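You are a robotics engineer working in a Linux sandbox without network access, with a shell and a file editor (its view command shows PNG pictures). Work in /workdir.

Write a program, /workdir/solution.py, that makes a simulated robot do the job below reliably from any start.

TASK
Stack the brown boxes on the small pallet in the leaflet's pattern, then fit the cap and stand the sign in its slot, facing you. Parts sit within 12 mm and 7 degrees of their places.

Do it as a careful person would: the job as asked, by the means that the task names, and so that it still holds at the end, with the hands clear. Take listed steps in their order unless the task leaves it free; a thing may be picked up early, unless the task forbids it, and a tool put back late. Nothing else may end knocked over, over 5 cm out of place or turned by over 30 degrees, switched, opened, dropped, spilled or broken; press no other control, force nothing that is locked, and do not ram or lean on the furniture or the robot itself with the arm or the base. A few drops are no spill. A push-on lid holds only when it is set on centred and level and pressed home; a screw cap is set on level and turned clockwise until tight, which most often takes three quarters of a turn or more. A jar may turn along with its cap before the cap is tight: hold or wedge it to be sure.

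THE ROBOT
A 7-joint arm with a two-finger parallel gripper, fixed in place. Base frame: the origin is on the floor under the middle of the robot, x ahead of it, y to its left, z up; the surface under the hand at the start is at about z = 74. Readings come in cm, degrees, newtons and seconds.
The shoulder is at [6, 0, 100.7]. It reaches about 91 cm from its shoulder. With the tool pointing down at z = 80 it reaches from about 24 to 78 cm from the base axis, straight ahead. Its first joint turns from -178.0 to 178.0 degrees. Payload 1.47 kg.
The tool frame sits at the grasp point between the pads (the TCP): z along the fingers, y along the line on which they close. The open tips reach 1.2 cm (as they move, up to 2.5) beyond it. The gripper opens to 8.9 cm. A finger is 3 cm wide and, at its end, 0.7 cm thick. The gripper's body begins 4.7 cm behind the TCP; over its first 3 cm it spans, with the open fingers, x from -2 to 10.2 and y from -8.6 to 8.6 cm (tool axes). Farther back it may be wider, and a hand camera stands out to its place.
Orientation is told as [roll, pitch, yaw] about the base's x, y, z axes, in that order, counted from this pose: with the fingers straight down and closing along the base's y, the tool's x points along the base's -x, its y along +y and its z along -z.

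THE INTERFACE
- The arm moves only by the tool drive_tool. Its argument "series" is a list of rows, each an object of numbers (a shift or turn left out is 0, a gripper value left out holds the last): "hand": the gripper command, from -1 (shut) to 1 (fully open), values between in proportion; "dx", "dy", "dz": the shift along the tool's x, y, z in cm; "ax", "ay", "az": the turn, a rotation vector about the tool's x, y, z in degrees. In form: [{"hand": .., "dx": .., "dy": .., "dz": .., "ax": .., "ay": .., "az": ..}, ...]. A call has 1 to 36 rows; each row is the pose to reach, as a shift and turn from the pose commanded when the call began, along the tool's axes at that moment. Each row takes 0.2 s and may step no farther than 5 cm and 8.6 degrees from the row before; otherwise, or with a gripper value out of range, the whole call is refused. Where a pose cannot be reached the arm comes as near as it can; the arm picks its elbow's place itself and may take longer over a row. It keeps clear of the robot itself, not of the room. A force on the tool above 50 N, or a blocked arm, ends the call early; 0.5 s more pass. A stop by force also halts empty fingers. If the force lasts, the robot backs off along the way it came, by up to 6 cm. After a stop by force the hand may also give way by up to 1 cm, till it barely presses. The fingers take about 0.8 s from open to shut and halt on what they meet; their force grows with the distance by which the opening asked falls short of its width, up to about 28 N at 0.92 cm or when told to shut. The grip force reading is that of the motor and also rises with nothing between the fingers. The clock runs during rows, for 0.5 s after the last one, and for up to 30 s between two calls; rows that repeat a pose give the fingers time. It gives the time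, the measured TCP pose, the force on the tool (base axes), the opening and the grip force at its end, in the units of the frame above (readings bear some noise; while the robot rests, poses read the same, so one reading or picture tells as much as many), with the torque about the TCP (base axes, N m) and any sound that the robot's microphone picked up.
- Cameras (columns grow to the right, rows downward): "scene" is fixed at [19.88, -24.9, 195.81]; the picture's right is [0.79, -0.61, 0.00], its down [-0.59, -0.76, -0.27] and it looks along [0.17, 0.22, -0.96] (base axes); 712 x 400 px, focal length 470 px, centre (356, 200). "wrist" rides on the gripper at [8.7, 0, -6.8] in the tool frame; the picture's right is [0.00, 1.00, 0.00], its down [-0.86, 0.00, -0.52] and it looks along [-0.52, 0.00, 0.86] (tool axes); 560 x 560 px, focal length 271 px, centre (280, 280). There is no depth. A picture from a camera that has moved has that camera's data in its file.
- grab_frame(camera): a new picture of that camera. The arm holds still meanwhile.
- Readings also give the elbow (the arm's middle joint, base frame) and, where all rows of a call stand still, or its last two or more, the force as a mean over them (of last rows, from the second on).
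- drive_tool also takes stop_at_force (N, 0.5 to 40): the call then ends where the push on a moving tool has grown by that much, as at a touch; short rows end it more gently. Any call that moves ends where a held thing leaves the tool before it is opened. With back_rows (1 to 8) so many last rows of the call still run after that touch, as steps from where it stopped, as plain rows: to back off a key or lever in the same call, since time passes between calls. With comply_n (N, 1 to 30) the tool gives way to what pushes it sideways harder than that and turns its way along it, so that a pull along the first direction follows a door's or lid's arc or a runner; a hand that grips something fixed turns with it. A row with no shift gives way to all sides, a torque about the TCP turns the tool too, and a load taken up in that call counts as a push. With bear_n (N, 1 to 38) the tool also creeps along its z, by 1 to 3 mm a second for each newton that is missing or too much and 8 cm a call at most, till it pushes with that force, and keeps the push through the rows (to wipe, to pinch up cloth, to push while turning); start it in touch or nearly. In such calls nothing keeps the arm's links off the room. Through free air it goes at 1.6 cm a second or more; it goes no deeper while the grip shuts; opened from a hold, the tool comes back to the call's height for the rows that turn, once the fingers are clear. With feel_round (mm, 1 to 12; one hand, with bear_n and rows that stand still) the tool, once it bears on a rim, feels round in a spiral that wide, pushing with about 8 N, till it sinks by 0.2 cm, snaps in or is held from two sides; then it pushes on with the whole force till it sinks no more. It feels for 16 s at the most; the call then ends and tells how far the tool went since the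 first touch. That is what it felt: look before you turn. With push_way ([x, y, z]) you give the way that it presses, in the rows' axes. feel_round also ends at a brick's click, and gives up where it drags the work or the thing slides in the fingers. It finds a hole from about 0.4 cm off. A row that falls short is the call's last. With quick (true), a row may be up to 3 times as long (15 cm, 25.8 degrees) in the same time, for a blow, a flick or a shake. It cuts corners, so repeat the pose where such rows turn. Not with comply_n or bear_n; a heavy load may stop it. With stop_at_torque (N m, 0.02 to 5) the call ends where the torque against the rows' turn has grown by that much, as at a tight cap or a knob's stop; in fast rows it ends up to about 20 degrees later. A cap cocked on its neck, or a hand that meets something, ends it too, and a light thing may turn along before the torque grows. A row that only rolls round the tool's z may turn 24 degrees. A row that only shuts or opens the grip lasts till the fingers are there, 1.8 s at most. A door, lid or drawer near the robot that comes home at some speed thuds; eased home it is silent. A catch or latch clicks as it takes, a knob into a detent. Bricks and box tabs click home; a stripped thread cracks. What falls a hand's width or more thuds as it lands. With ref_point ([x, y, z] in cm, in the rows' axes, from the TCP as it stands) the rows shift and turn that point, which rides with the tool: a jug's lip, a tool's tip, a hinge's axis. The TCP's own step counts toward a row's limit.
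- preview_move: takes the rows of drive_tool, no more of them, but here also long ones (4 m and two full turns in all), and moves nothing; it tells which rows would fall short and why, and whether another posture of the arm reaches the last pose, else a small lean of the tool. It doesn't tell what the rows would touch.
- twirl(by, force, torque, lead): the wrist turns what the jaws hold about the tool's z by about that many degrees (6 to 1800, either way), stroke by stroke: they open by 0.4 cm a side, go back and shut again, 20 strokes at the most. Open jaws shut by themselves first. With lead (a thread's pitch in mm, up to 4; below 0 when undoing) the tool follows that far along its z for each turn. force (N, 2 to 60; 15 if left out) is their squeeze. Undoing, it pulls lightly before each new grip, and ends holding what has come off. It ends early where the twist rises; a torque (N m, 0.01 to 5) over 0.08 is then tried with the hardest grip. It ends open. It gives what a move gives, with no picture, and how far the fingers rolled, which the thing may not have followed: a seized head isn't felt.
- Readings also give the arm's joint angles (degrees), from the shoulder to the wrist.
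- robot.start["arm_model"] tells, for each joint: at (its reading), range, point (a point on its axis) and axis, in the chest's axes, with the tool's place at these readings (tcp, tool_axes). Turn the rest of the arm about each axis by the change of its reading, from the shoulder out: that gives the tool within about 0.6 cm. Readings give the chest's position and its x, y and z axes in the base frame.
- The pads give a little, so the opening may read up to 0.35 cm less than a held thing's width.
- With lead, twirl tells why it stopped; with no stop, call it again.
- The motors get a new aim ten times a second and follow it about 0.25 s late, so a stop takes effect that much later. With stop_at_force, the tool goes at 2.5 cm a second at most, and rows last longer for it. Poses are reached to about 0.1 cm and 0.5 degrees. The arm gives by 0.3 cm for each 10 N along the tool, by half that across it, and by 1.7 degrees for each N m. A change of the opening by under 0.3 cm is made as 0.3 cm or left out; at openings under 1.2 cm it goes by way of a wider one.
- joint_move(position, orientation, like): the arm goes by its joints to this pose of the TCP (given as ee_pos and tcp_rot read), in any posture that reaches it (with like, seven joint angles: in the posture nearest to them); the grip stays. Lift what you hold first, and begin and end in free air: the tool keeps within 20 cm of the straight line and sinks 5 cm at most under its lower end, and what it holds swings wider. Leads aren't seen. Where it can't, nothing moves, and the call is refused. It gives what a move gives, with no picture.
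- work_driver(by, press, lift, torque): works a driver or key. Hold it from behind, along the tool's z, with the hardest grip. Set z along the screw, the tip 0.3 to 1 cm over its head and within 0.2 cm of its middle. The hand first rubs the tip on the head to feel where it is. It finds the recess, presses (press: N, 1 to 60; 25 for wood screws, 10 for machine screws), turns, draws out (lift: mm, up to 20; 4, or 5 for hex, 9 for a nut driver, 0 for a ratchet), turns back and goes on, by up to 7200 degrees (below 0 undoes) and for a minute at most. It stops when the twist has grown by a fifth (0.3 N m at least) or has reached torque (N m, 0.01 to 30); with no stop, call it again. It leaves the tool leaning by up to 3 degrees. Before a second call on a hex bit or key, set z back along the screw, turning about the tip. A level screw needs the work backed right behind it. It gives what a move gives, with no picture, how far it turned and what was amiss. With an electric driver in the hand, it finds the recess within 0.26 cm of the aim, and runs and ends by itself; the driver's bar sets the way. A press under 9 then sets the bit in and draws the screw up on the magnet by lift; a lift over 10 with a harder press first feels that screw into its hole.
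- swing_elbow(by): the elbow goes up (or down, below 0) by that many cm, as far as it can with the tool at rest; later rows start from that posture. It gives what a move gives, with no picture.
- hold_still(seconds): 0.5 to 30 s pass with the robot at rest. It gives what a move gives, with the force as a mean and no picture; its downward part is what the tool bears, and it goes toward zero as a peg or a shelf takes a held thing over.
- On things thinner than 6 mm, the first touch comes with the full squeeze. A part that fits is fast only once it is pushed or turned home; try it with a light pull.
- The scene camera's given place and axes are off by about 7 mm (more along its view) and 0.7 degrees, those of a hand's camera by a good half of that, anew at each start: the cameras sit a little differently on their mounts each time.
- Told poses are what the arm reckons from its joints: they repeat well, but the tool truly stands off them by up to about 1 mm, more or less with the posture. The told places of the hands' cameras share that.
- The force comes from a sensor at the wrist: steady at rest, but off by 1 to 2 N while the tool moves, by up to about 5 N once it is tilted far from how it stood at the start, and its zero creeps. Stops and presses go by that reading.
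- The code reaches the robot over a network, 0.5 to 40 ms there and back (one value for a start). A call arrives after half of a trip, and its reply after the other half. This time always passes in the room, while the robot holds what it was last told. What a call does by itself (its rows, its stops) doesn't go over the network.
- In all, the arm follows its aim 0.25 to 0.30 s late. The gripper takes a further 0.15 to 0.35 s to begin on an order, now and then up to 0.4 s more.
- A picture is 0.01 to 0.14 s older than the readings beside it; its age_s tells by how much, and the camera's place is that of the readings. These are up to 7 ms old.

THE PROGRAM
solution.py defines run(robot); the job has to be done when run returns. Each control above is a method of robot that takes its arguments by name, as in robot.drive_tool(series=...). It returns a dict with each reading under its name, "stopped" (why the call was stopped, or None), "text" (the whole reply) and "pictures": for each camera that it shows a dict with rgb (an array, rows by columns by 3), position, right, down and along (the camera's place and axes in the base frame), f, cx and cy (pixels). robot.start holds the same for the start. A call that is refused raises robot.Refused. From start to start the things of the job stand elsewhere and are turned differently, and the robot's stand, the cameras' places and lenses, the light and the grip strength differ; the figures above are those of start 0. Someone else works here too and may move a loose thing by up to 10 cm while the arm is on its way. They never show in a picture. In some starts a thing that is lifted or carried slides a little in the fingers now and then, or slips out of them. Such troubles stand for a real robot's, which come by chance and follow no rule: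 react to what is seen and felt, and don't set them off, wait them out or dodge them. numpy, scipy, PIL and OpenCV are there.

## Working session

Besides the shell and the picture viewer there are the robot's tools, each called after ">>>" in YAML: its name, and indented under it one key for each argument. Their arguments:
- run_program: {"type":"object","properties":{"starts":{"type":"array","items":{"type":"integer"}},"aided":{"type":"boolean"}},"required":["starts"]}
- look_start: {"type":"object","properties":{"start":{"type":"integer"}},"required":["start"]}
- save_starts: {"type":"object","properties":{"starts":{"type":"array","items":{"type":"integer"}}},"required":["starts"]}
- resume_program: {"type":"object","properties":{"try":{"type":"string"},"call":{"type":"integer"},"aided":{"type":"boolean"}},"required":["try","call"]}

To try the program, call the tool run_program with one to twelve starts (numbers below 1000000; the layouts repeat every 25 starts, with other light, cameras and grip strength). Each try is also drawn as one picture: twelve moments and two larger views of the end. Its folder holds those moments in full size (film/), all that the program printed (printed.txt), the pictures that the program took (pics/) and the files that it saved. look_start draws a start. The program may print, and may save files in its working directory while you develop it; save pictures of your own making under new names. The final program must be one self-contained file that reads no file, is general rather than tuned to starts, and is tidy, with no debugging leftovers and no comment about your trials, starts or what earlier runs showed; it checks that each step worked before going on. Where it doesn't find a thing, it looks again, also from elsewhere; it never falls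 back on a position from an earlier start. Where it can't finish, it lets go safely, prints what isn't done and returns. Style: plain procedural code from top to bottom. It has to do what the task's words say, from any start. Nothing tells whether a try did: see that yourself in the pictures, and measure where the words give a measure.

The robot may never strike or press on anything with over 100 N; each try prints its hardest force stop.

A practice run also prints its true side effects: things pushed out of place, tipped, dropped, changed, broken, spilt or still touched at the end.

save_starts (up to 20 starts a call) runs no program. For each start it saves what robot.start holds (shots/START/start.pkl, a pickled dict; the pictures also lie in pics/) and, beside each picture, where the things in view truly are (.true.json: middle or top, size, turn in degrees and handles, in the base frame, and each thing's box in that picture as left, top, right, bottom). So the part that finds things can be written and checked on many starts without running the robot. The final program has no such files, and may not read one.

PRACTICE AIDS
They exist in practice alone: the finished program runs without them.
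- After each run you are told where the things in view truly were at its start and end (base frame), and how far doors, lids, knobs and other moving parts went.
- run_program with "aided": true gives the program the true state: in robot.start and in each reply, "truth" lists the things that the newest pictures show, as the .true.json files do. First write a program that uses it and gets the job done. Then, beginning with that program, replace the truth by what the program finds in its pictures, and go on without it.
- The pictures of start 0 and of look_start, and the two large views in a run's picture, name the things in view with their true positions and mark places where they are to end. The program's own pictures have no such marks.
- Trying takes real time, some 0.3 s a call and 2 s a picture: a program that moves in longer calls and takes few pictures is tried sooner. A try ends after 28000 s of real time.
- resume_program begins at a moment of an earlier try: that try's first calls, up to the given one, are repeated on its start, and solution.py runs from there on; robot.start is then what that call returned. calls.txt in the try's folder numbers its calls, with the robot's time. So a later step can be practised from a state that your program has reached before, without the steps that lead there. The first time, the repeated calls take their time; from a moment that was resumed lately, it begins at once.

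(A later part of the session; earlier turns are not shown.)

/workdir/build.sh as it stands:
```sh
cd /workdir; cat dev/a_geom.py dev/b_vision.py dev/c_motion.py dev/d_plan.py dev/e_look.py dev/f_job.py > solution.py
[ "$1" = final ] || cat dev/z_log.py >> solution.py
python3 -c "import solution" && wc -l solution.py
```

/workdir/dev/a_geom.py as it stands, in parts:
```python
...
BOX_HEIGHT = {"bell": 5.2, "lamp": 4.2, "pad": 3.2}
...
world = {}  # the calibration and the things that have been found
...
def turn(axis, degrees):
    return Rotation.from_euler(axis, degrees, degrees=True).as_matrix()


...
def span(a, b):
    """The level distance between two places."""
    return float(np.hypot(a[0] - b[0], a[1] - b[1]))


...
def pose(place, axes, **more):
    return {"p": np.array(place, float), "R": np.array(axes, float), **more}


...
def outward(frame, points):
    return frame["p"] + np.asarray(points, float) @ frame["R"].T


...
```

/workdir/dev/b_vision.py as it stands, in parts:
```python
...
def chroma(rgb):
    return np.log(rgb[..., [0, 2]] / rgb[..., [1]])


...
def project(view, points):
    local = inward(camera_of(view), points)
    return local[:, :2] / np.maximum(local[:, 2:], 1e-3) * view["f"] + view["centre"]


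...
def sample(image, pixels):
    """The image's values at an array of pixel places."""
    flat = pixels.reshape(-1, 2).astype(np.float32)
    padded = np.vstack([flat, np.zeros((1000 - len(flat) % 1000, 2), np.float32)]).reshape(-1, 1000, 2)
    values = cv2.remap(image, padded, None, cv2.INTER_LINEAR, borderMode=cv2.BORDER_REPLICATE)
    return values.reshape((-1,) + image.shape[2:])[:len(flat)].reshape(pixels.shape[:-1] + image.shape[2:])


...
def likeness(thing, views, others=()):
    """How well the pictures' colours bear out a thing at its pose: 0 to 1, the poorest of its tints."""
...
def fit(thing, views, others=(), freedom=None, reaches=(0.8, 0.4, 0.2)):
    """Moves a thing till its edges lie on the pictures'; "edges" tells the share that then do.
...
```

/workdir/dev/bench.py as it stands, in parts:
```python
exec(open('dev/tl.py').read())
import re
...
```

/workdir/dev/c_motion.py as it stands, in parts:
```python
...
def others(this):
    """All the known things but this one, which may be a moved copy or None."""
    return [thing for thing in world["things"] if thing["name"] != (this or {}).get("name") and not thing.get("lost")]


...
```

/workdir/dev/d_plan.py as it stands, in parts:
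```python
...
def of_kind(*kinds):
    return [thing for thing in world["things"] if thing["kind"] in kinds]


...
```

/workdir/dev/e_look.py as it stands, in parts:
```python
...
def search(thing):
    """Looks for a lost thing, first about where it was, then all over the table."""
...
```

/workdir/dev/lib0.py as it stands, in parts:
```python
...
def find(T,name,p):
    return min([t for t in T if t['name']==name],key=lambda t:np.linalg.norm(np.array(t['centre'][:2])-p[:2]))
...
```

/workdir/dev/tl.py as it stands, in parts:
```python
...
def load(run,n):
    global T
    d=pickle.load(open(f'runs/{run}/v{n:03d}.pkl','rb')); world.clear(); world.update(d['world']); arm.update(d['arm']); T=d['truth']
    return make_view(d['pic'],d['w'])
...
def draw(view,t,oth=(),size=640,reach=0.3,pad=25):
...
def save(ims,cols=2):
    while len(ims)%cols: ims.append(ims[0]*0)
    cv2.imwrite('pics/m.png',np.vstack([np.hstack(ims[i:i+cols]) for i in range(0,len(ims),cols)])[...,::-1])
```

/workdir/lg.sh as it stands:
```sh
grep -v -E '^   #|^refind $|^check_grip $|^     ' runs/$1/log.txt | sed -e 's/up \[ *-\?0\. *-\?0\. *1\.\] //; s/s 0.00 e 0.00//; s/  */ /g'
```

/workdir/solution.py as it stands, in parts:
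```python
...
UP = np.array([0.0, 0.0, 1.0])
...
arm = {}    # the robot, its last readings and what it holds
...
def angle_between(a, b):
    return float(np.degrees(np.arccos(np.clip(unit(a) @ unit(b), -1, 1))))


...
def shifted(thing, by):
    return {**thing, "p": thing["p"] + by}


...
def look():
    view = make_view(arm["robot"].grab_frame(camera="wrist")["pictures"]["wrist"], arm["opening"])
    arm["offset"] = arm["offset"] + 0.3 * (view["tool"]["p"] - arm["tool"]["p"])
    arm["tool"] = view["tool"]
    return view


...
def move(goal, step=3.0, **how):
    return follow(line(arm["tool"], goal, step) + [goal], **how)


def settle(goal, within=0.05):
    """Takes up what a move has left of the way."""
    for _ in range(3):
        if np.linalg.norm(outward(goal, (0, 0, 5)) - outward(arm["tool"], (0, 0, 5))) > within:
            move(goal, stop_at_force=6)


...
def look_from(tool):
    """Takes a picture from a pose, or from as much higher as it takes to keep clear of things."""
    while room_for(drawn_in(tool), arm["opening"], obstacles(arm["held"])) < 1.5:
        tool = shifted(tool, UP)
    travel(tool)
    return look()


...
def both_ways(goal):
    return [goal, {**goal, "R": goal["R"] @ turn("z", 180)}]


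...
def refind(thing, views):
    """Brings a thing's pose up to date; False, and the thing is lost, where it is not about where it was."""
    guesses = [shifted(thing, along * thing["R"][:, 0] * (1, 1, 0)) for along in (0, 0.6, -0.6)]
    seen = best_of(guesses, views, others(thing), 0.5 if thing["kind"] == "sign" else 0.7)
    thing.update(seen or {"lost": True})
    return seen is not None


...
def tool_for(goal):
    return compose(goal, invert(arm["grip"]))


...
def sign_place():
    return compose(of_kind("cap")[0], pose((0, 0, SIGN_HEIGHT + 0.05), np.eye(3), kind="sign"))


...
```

```bash
cd /workdir; for s in 3 7 8 18 22 12; do echo == $s; sh lg.sh 011_start$s | grep -B2 -m1 TROUBLE | grep -v TROUBLE | cut -c1-140; done;  sh lg.sh 011_start12 | grep -A9 -m1 TROUBLE | cut -c1-140; grep -B4 -m1 TROUBLE runs/011_start12/log.txt | cut -c1-190| sed 's/  */ /g'; grep -h -E 'pallet0|survey' runs/011_start{3,7,22}/log.txt
cat > t.py <<'EOF'
exec(open('dev/tl.py').read())
ims=[]
for r,n,i in (('3',9,None),('7',7,0),('7',21,None)):
    v=load('011_start'+r,n); load('011_start'+r,max(n,9)); t=world['things'][i] if i is not None else min(of_kind(*BOX_HEIGHT),key=lambda b:span(b['p'],v['tool']['p']))
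    f=fit(t,[v],others(t)); print(f['edges'],likeness(f,[v],others(t)),world['brown']); ims.append(draw(v,t,others(t),420,pad=40))
save(ims,3)
EOF
python3 t.py
```

```text
== 3
refind -> True bell4 [62.29 24.85 76.6 ] 6.5 s 0.94 e 0.97 moved [-0.03 -0.01 0. ] miss 0.03 ERR [ 0.09 -0.05 0. ] -0 tilt 0
refind -> False bell4 [62.29 24.85 76.6 ] 6.5 s 0.94 e 0.97 moved [0. 0. 0.] miss 0.00 ERR [ 0.09 -0.05 0. ] -0 tilt 0
== 7
refind -> True lamp7 [34.34 51.87 76.1 ] 26.3 s 0.77 e 0.88 moved [ 0.01 -0. 0. ] miss 0.01 ERR [ 0.04 -0.13 0. ] 0 tilt 0
refind -> False lamp7 [34.34 51.87 76.1 ] 26.3 s 0.77 e 0.88 moved [0. 0. 0.] miss 0.00 ERR [ 0.04 -0.13 0. ] 0 tilt 0
== 8
refind -> True bell5 [42.67 47.08 76.6 ] 39.5 s 0.96 e 0.97 moved [-0.01 -0.04 0. ] miss 0.06 ERR [-0.03 -0.02 0. ] -0 tilt 0
refind -> False bell5 [42.67 47.08 76.6 ] 39.5 s 0.96 e 0.97 moved [0. 0. 0.] miss 0.00 ERR [-8.43 2.88 0. ] -4 tilt 0
== 18
refind -> True bell3 [ 2.63 58.59 76.6 ] 92.0 s 0.98 e 1.00 moved [-0.05 -0. 0. ] miss 0.05 ERR [-0.07 -0.01 0. ] -0 tilt 0
refind -> False bell3 [ 2.63 58.59 76.6 ] 92.0 s 0.98 e 1.00 moved [0. 0. 0.] miss 0.00 ERR [ 0.23 -5.91 0. ] -0 tilt 0
== 22
refind -> True lamp7 [46.89 40.6 76.1 ] 0.3 s 0.88 e 0.99 moved [-0.04 -0.05 0. ] miss 0.07 ERR [0.09 0. 0. ] 0 tilt 0
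refind -> False lamp7 [46.89 40.6 76.1 ] 0.3 s 0.88 e 0.99 moved [0. 0. 0.] miss 0.00 ERR [0.09 0. 0. ] 0 tilt 0
== 12
refind -> True pad11 [57.2 50.13 75.6 ] 61.4 s 0.91 e 0.88 moved [-0.01 -0.06 0. ] miss 0.06 ERR [-0.1 0.13 0. ] 0 tilt 0
set_down pad [58.83 22.85 88. ] 45.1 
TROUBLE the pad slipped out of the fingers
search pad11 [57.19 50.22 92.31] 61.1 up [-0.01 0.01 1. ] s 0.91 e 0.88
search -> pad11 [57.46 50.52 75.6 ] 61.2 s 0.97 e 1.00 ERR [-0.04 0.22 0. ] 0 tilt 0
pick_up pad11 [57.46 50.52 75.6 ] 61.2 s 0.97 e 1.00 grip [-0.22 -0. 1.48] [ 16.77 3.46 -11.49 0. ] open 7.0
refind -> True pad11 [57.44 50.46 75.6 ] 61.4 s 0.94 e 0.92 moved [-0.02 -0.06 0. ] miss 0.08 ERR [-0.06 0.16 0. ] 0 tilt 0
refind -> True pad11 [57.44 50.43 75.6 ] 61.3 s 0.85 e 0.76 moved [-0.01 -0.03 0. ] miss 0.04 ERR [-0.06 0.13 0. ] 0 tilt 0
set_down pad [58.83 22.85 88. ] 45.1 
check_grip -> [-0.02 0. 0.22] [-0. -3.32 0. ] ERR [-0.07 0.08 -0.21] -0 tilt 0
refind -> True pad11 [58.84 22.95 88. ] 44.9 s 0.98 e 1.00 moved [0.01 0.1 0. ] miss 0.11 ERR [-0.06 0.15 -0. ] -0 tilt 0
pick_up pad12 [ 67.77 -11.9 75.6 ] 48.7 s 0.93 e 0.93 grip [0. 0. 1.36] [59.59 0. -0. 0. ] open 7.0
 # 164 drive 1 t 306.6 [57.2, 49.85, 77.17] [-0.1, 12.1, -118.9] F [-0.1, 0.3, 0.3] w 4.75 [ 28 57 23 71 -21 45 -8] el 113 
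 # 165 drive 5 t 308.2 [57.12, 49.9, 80.16] [-0.1, 12.0, -118.9] F [0.0, 0.3, -0.2] w 4.75 [ 28 54 24 71 -20 47 -8] el 114 
set_down pad [58.83 22.85 88. ] 45.1 up [0. 0. 1.] s 0.00 e 0.00
 # 166 drive 16 t 309.7 [57.15, 49.97, 93.88] [-0.3, 11.8, -119.0] F [-0.2, 0.3, 0.3] w 0.0 [ 29 47 26 61 -17 65 -10] el 117 stopped in row 4: the held thing left the tool; the comman
TROUBLE the pad slipped out of the fingers
survey -> mount [-0.24 -0.47  0.72] 
     pallet0 [ 50.04 -10.1   77.  ] -90.1 up [0. 0. 1.] s 0.79 e 0.74
survey -> mount [-0.24 -0.42  0.21] 
     pallet0 [43.23 36.03 77.  ] -45.0 up [0. 0. 1.] s 0.48 e 0.46
survey -> mount [ 0.14  0.18 -0.16] 
     pallet0 [55.12  0.01 77.  ] -90.0 up [0. 0. 1.] s 0.94 e 0.95
0.9671052631578947 0.9129813634463957 [ 0.15 -0.26]
0.7732919254658385 0.7789387705271474 [ 0.13 -0.26]
0.8783783783783784 0.6703252640008742 [ 0.13 -0.26]
```

View /workdir/pics/m.png

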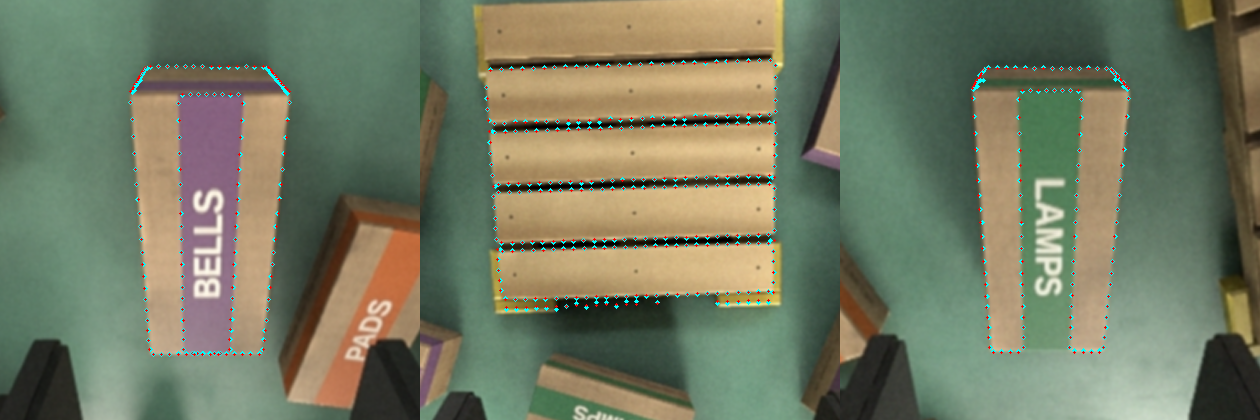

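```bash
cd /workdir && n22=$(grep -B4 -m1 TROUBLE runs/011_start22/log.txt | grep -o 'pic [0-9]*' | cut -c5-); cat > t.py <<EOF
exec(open('dev/tl.py').read())
ims=[]
for r,n in (('3',10),('7',22),('22',$n22)):
    v=load('011_start'+r,n); t=min(of_kind(*BOX_HEIGHT),key=lambda b:span(b['p'],v['tool']['p']))
    f=fit(t,[v],others(t)); print(f['edges'],likeness(f,[v],others(t)),world['brown']); ims.append(draw(v,f,others(t),420,pad=20))
    for q in ((4,0),(-4,0),(4,2),(-4,2)):
        px=project(v,outward(f,[[*q,BOX_HEIGHT[t['kind']]/2]])); c=sample(cv2.blur(v['rgb'],(5,5)),px); print('  ',q,c[0].round(),chroma(c)[0]-world['brown'],end='')
    print()
save(ims,3)
EOF
python3 t.py; grep -B3 -A1 'TROUBLE the fingers met' runs/011_start12/log.txt | cut -c1-170| sed 's/  */ /g';  sh lg.sh 011_start12 | grep 'search -> pad12'
```

```text
0.6804733727810651 0.636619558930735 [ 0.15 -0.26]
   (4, 0) [141. 113. 133.] [0.06 0.42]   (-4, 0) [209. 198. 195.] [-0.1   0.25]   (4, 2) [171. 148. 119.] [-0.    0.05]   (-4, 2) [230. 220. 203.] [-0.11  0.19]
0.7386363636363636 0.5034035694379967 [ 0.13 -0.26]
   (4, 0) [104. 140. 107.] [-0.43 -0.01]   (-4, 0) [168. 185. 163.] [-0.23  0.13]   (4, 2) [163. 139. 109.] [0.02 0.01]   (-4, 2) [190. 169. 142.] [-0.02  0.08]
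0.6647727272727273 0.725878385712226 [ 0.18 -0.22]
   (4, 0) [121. 188. 137.] [-0.62 -0.1 ]   (-4, 0) [168. 190. 173.] [-0.3   0.13]   (4, 2) [258. 217. 173.] [-0.01 -0.01]   (-4, 2) [228. 203. 182.] [-0.07  0.11]
refind -> True pad13 [24.19 29.77 75.6 ] 102.1 up [0. 0. 1.] s 0.95 e 0.95 moved [-0.02 -0.06 0. ] miss 0.07 ERR [-0.01 0.07 0. ] 0 tilt 0
 # 228 drive 6 t 414.0 [24.63, 27.83, 83.0] [-0.2, -0.2, -78.1] F [-0.1, 0.4, 0.0] w 6.95 [ 37 -12 20 155 7 37 -51] el 130 
 # 229 drive 13 {'stop_at_force': 4.0} t 416.4 [24.62, 27.83, 79.13] [0.3, -0.1, -78.1] F [-0.8, 0.3, 1.0] w 6.95 [ 36 -5 21 156 3 28 -48] el 130 stopped in row 10
TROUBLE the fingers met something beside the pad
 # 230 drive 3 t 417.6 [24.73, 27.73, 84.13] [0.2, -0.1, -78.1] F [-0.3, 0.3, -0.1] w 6.95 [ 37 -14 20 154 7 40 -51] el 130 
```

View /workdir/pics/m.png

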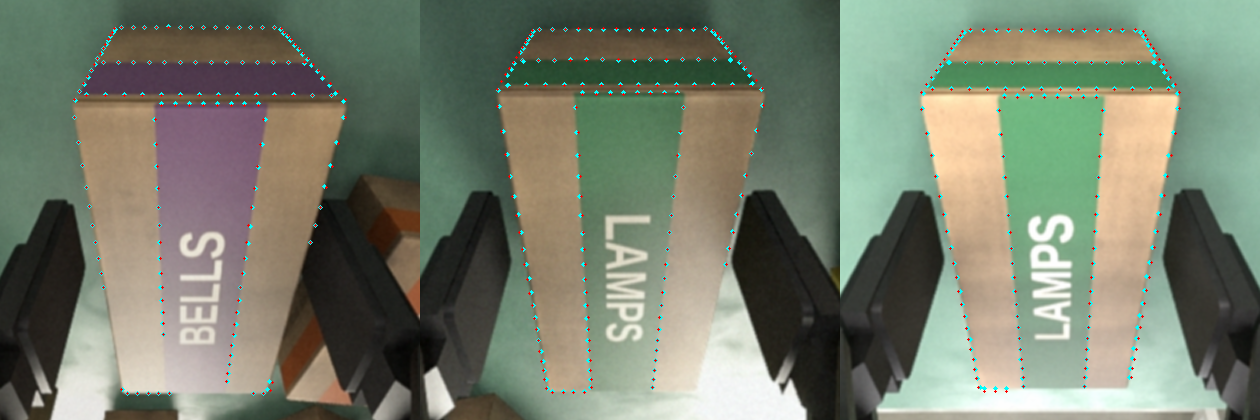

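```bash
cd /workdir && cat > dev/stats.py <<'EOF'
import sys,glob,re,numpy as np
np.set_printoptions(precision=2,suppress=True)
S=[];M=[]
for f in sorted(sum([glob.glob(f'runs/{a}*/log.txt') for a in sys.argv[1:]],[])):
    L=open(f).read().split('\n'); out=[]; picks=0; cur=''; tries=0; el=999; j7=0; Fm=0; prev=''
    for l in L:
        if l.startswith('pick_up'): cur=l.split()[1]; picks+=1
        if l.startswith('check_grip ->'):
            a,b=[np.array(x.split(),float) for x in re.findall(r'\[(.*?)\]',l)[:2]]
            if abs(a).max()>.27 or abs(b).max()>2: out.append(f'slide {cur} {a[[0,2]]} {b[1]:.1f} '+re.sub(' +',' ',l[l.find('ERR'):]))
        m=re.match(r'refind -> True .* s ([\d.]+) .* miss ([\d.]+)',l)
        if m:
            S.append(float(m[1]))
            if float(m[2])>.4: out.append(f'miss {cur} {m[2]}')
        if l.startswith('search'): 
            p=np.array(re.search(r'\[(.*?)\]',l)[1].split(),float)
            if '->' in l: out.append(f'found {l.split()[2]} {(p-p0)[:2]} z{p[2]:.1f} '+re.sub(' +',' ',re.search(r'up \[.*?\]',l)[0]))
            p0=p
        if l.startswith('TROUBLE'): out.append('!'+l[8:])
        m=re.search(r"F \[(.*?)\] w \S+ \[(.*?)\] el (\d+) ?(.*)",l)
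        if m:
            el=min(el,int(m[3])); j7=max(j7,abs(int(m[2].split()[6]))); Fm=max(Fm,np.linalg.norm(eval(m[1])))
            if cur.startswith('sign') and "'stop_at_force': 3" in l: tries+=1
            if m[4].strip() and 'force on the tool changed' not in m[4] and 'left the tool' not in m[4]: out.append('STOP '+l.split()[1]+' '+m[4][:90])
        if 'REFUSED' in l or 'Traceback' in l: out.append(l.strip()[:80])
    print(f.split('/')[1],'picks',picks,'ins',tries,'el',el,'j7',j7,'F %.0f'%Fm,*list(dict.fromkeys(out))[:9],sep=' | ' if 0 else ' ')
print('scores',np.percentile(S,[0,1,5,25]))
EOF
python3 dev/stats.py 011
```

```text
011_start1 picks 14 ins 1 el 101 j7 136 F 5 slide lamp8 [-0.11  0.44] 4.0 ERR [-0.14 0.02 -0.12] 0 tilt 4 miss pad10 0.50 miss pad10 0.48
011_start12 picks 16 ins 1 el 108 j7 138 F 3 slide bell5 [-0.03  0.28] -3.0 ERR [-0.08 0.13 -0.06] 0 tilt 3 !the pad slipped out of the fingers found pad11 [0.27 0.3 ] z75.6 up [0. 0. 1.] slide pad11 [-0.02  0.22] -3.3 ERR [-0.07 0.08 -0.21] -0 tilt 0 slide pad12 [0.07 0.67] 0.0 ERR [-0.15 0.17 0.06] 0 tilt 0 !the fingers met something beside the pad found pad13 [ 4.8  -6.84] z75.6 up [0. 0. 1.]
011_start14 picks 14 ins 1 el 107 j7 141 F 4
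011_start18 picks 16 ins 1 el 107 j7 141 F 4 !the bell is not where it was found bell3 [-0.33  5.94] z76.6 up [0. 0. 1.]
011_start22 picks 16 ins 1 el 109 j7 141 F 3 slide bell4 [-0.    0.57] 0.0 ERR [ 0.06 0.03 -0.05] -0 tilt 0 slide bell3 [-0.02  0.5 ] -0.1 ERR [ 0.03 0.06 -0.08] 0 tilt 0 !the lamp is not where it was found lamp7 [0.03 0.04] z76.1 up [0. 0. 1.] slide pad10 [-0.01  0.35] -3.6 ERR [ 0.12 0.15 -0.17] 0 tilt 3
011_start3 picks 6 ins 0 el 116 j7 154 F 1 !the bell is not where it was found bell4 [0.01 0.02] z76.6 up [0. 0. 1.] found bell4 [0.   0.04] z76.6 up [0. 0. 1.] found bell4 [0.04 0.02] z76.6 up [0. 0. 1.] found bell4 [-0.01  0.06] z76.6 up [0. 0. 1.] found bell4 [0.02 0.  ] z76.6 up [0. 0. 1.]
011_start4 picks 8 ins 0 el 109 j7 136 F 3 !there is no way to get at the lamp
011_start7 picks 9 ins 0 el 112 j7 133 F 3 !the lamp is not where it was found lamp7 [0.01 0.03] z76.1 up [0. 0. 1.] found lamp7 [0.02 0.01] z76.1 up [0. 0. 1.] found lamp7 [0.04 0.  ] z76.1 up [0. 0. 1.] found lamp7 [ 0.05 -0.01] z76.1 up [0. 0. 1.] found lamp7 [0.03 0.  ] z76.1 up [0. 0. 1.]
011_start8 picks 17 ins 1 el 104 j7 136 F 4 !the bell is not where it was found bell5 [ 8.37 -3.  ] z76.6 up [0. 0. 1.] miss pad13 0.47
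011_start9 picks 16 ins 1 el 104 j7 142 F 4 slide pad13 [-0.09  0.54] -0.0 ERR [-0.08 -0.17 -0.29] 0 tilt 0 miss pad13 0.54 slide pad10 [-0.1  2.2] 0.1 ERR [-0.17 -0.04 -0.44] 0 tilt 1
scores [0.72 0.72 0.76 0.9 ]
```

```bash
cd /workdir && cat > t.py <<EOF
exec(open('dev/tl.py').read())
ims=[]
for r in ('010_start16','011_start1','011_start14'):
    n=len(glob.glob(f'runs/{r}/v*.pkl'))-3
    v=load(r,n); t=of_kind('sign')[0]; print(world['mount']['p']); ims.append(draw(v,t,others(t),520,pad=20))
save(ims,3)
EOF
python3 t.py
```

```text
[ 8.52 -0.29 -6.74]
[ 8.47  0.08 -6.05]
[ 8.6  -0.32 -6.22]
```

View /workdir/pics/m.png

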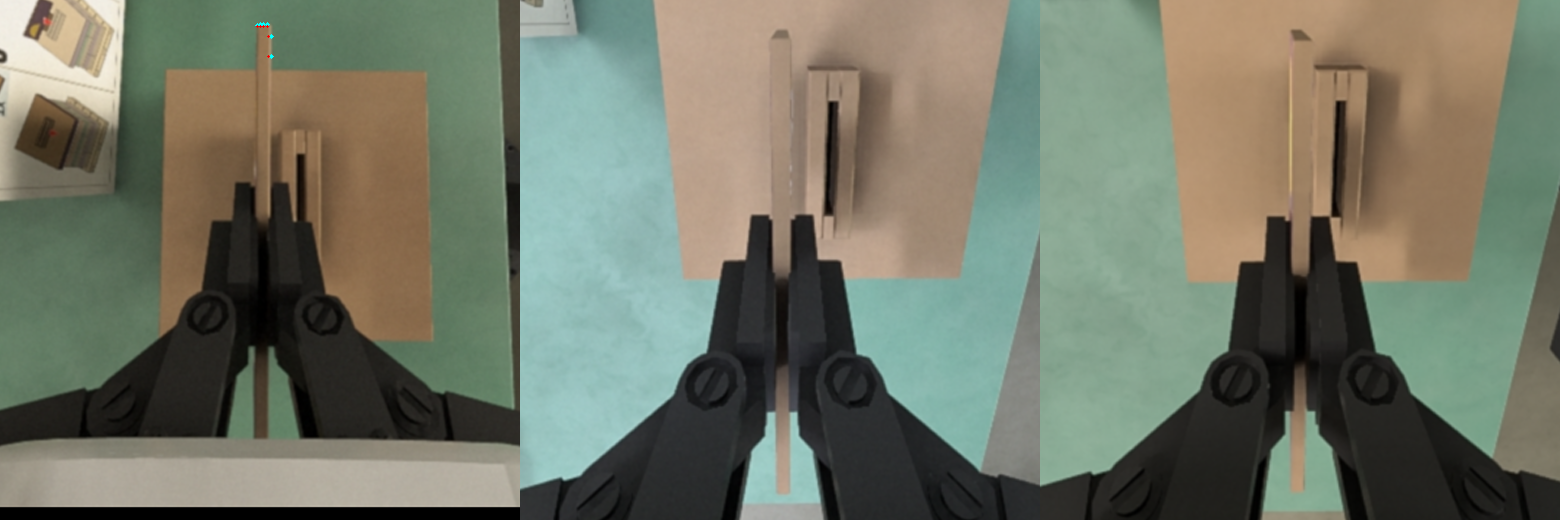

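```bash
cd /workdir && cat > dev/mkresume.py <<'EOF'
# usage: mkresume.py RUN PIC BODY.py : builds solution.py that resumes with the state saved at that picture; BODY defines body()
import sys,pickle,base64,re,os
run,pic,body=sys.argv[1],int(sys.argv[2]),sys.argv[3]
if pic<0: pic+=1+len([f for f in os.listdir('runs/'+run) if f.endswith('.pkl')])
d=pickle.load(open(f'runs/{run}/v{pic:03d}.pkl','rb')); b=base64.b64encode(pickle.dumps((d['world'],d['arm'])))
os.system('sh build.sh >/dev/null')
open('solution.py','a').write('\n'+open(body).read()+f'''
def _run(robot):
    import base64
    w,a=_pk.loads(base64.b64decode({b!r})); world.update(w); arm.update(a,robot=robot)
    body()
''')
print('resume at call',re.search(r'# (\d+) pic %d\n'%pic,open(f'runs/{run}/log.txt').read())[1])
EOF
cat > body.py <<'EOF'
def body():
    sign,cap=of_kind('sign')[0],of_kind('cap')[0]
    refind(cap,[look()])
    goal=min(both_ways(sign_place()),key=lambda w:angle_between(w['R'][:,0],sign['R'][:,0])); tool=tool_for(goal)
    move(shifted(tool,4*UP))
    for a,c in [(0,.1),(0,.17),(0,.25),(0,.35),(0,-.1),(0,-.17),(0,-.25),(0,-.35),(.15,0),(.25,0),(.35,0),(.5,0),(-.15,0),(-.25,0),(-.35,0),(-.5,0)]:
        aim=shifted(tool,goal['R']@(a,c,0)); settle(shifted(aim,2.7*UP),.03)
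        move(shifted(aim,1.2*UP),.12,stop_at_force=3); print(a,c,(arm['tool']['p']-tool['p'])@goal['R'],arm['force'])
        move(shifted(aim,2.8*UP),.5)
    refind(cap,[look_from(shifted(tool,4.5*UP+2.5*goal['R'][:,1]))]); print(cap['p']-goal['p'])
EOF
python3 dev/mkresume.py 011_start14 -3 body.py; tail -12 runs/011_start14/calls.txt | head -3 | cut -c1-80
```

```text
resume at call 278
278 505.9 s grab_frame
279 507.0 s drive_tool
280 508.4 s drive_tool
```

>>> resume_program:
  try: "011_start14"
  call: 278
  aided: true

```text
start 14: the program ran to its end; ended at 605 s after 77 calls; force stops 0; side effects: show sign is still touched; picture: runs/012_start14/film.png
truly, at the start (base frame, cm): bell box middle [38.6, 10.5, 76.6], turned -87.0 degrees; bell box middle [56.0, 25.6, 76.6], turned -98.0 degrees; bell box middle [33.0, -43.7, 76.6], turned 4.0 degrees; bell box middle [33.3, 36.3, 76.6], turned -163.0 degrees; lamp box middle [50.5, 7.5, 76.1], turned -9.0 degrees; lamp box middle [30.8, 6.4, 76.1], turned -83.0 degrees; lamp box middle [60.2, -50.0, 76.1], turned -180.0 degrees; lamp box middle [33.3, -66.1, 76.1], turned -105.0 degrees; pad box middle [32.9, -18.1, 75.6], turned -44.0 degrees; pad box middle [40.0, 24.9, 75.6], turned -36.0 degrees; pad box middle [55.7, 38.3, 75.6], turned -178.0 degrees; pad box middle [47.1, -63.7, 75.6], turned 133.0 degrees; pallet cap middle [54.8, -35.9, 76.3], turned -87.0 degrees; header sign middle [54.0, -55.5, 78.5], turned 0.0 degrees
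truly, at the end (base frame, cm): bell box middle [44.5, -17.6, 79.6], turned 90.0 degrees; bell box middle [52.7, -20.7, 79.6], turned 180.0 degrees; bell box middle [47.5, -9.4, 79.6], turned 180.0 degrees; lamp box middle [55.6, -17.7, 84.3], turned -90.0 degrees; lamp box middle [47.4, -20.6, 84.3], turned -180.0 degrees; lamp box middle [44.4, -12.4, 84.3], turned -90.0 degrees; pallet cap middle [49.7, -15.1, 89.7], turned -90.0 degrees; header sign middle [52.6, -15.0, 98.4], turned -90.0 degrees; small pallet middle [50.0, -15.0, 75.5], turned -90.0 degrees; leaflet middle [78.9, -44.4, 87.3], turned -85.0 degrees
0 0.1 [0.02 0.09 2.06] [ 0.2 -0.3 -0.3]
0 0.17 [-0.    0.14  2.14] [ 0.1 -0.2  0.6]
0 0.25 [0.03 0.28 2.21] [ 0.2 -0.2  0.7]
0 0.35 [0.02 0.41 2.21] [ 0.7 -0.2  1. ]
0 -0.1 [ 0.04 -0.18  1.25] [ 0.1 -0.3  0.4]
0 -0.17 [-0.01 -0.13  1.22] [0.5 0.  0.1]
0 -0.25 [-0.01 -0.22  1.16] [ 0.4 -0.3  0.4]
0 -0.35 [-0.01 -0.34  1.16] [ 0.6 -0.2  0.6]
0.15 0 [0.13 0.01 2.2 ] [0.5 0.5 1.2]
0.25 0 [0.22 0.   2.21] [0.7 0.1 0.8]
0.35 0 [ 0.35 -0.01  2.21] [0.8 0.1 0.9]
0.5 0 [0.5  0.06 2.21] [0.5 0.1 1.5]
-0.15 0 [-0.21  0.    2.23] [ 0.5 -0.2  1. ]
-0.25 0 [-0.31  0.01  2.23] [ 0.7 -0.4  0.8]
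-0.35 0 [-0.35  0.02  2.21] [ 0.4 -0.2  1.1]
-0.5 0 [-0.56  0.06  2.21] [ 1.  -0.3  1.2]
[-0.4  -0.03 -8.25]
calls 77 pics 2 cpu 1
```

```bash
cd /workdir && cat > body.py <<'EOF'
def body():
    sign,cap=of_kind('sign')[0],of_kind('cap')[0]; home=arm['tool']
    for a,p in [(.5,0),(-.5,0),(.35,0),(-.35,0),(.25,0),(-.25,0),(.17,0),(-.17,0),(0,0),(.5,4),(-.5,4),(.3,4),(-.3,4),(0,4)]:
        refind(cap,[look_from(home)])
        goal=min(both_ways(sign_place()),key=lambda w:angle_between(w['R'][:,0],sign['R'][:,0])); R=goal['R']@turn('y',p)
        tool=tool_for(pose(goal['p']-8.2*UP+8.2*R[:,2],R))
        move(shifted(tool,4*UP))
        aim=shifted(tool,goal['R']@(a,-.04,0)); settle(shifted(aim,2.8*UP),.03)
        move(shifted(aim,1.2*UP),.12,stop_at_force=3); print(a,p,(arm['tool']['p']-tool['p'])@goal['R'],cap['p'][:2])
        move(shifted(aim,3*UP),.5)
EOF
python3 dev/mkresume.py 011_start14 -3 body.py
```

```text
resume at call 278
```

>>> resume_program:
  try: "011_start14"
  call: 278
  aided: true

```text
start 14: the program ran to its end; ended at 648 s after 109 calls; force stops 0; side effects: show sign is still touched; picture: runs/013_start14/film.png
truly, at the start (base frame, cm): bell box middle [38.6, 10.5, 76.6], turned -87.0 degrees; bell box middle [56.0, 25.6, 76.6], turned -98.0 degrees; bell box middle [33.0, -43.7, 76.6], turned 4.0 degrees; bell box middle [33.3, 36.3, 76.6], turned -163.0 degrees; lamp box middle [50.5, 7.5, 76.1], turned -9.0 degrees; lamp box middle [30.8, 6.4, 76.1], turned -83.0 degrees; lamp box middle [60.2, -50.0, 76.1], turned -180.0 degrees; lamp box middle [33.3, -66.1, 76.1], turned -105.0 degrees; pad box middle [32.9, -18.1, 75.6], turned -44.0 degrees; pad box middle [40.0, 24.9, 75.6], turned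 -36.0 degrees; pad box middle [55.7, 38.3, 75.6], turned -178.0 degrees; pad box middle [47.1, -63.7, 75.6], turned 133.0 degrees; pallet cap middle [54.8, -35.9, 76.3], turned -87.0 degrees; header sign middle [54.0, -55.5, 78.5], turned 0.0 degrees
truly, at the end (base frame, cm): bell box middle [44.5, -17.6, 79.6], turned 90.0 degrees; bell box middle [52.7, -20.7, 79.6], turned 180.0 degrees; bell box middle [47.5, -9.4, 79.6], turned 180.0 degrees; lamp box middle [47.4, -20.6, 84.3], turned -180.0 degrees; lamp box middle [44.4, -12.4, 84.3], turned -90.0 degrees; pallet cap middle [49.7, -15.2, 89.7], turned -90.0 degrees; header sign middle [49.7, -15.4, 97.0], turned -91.0 degrees; small pallet middle [50.0, -15.0, 75.5], turned -90.0 degrees; leaflet middle [78.9, -44.4, 87.3], turned -85.0 degrees
0.5 0 [ 0.46 -0.01  2.17] [ 50.   -14.93]
-0.5 0 [-0.55 -0.06  2.17] [ 50.02 -14.94]
0.35 0 [ 0.4  -0.04  1.2 ] [ 50.   -14.94]
-0.35 0 [-0.3  -0.07  1.19] [ 49.98 -15.29]
0.25 0 [ 0.29 -0.01  1.18] [ 49.88 -15.06]
-0.25 0 [-0.21 -0.08  1.78] [ 49.87 -15.25]
0.17 0 [ 0.19 -0.13  1.18] [ 49.78 -15.06]
-0.17 0 [-0.15 -0.05  1.17] [ 49.75 -15.2 ]
0 0 [ 0.05 -0.02  1.18] [ 49.72 -15.11]
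0.5 4 [0.5  0.01 2.33] [ 49.68 -15.12]
-0.5 4 [-0.45 -0.05  2.  ] [ 49.71 -15.12]
0.3 4 [ 0.24 -0.    2.05] [ 49.68 -15.13]
-0.3 4 [-0.24 -0.05  1.19] [ 49.67 -15.22]
0 4 [ 0.01 -0.01  1.14] [ 49.67 -15.08]
calls 109 pics 14 cpu 2
```

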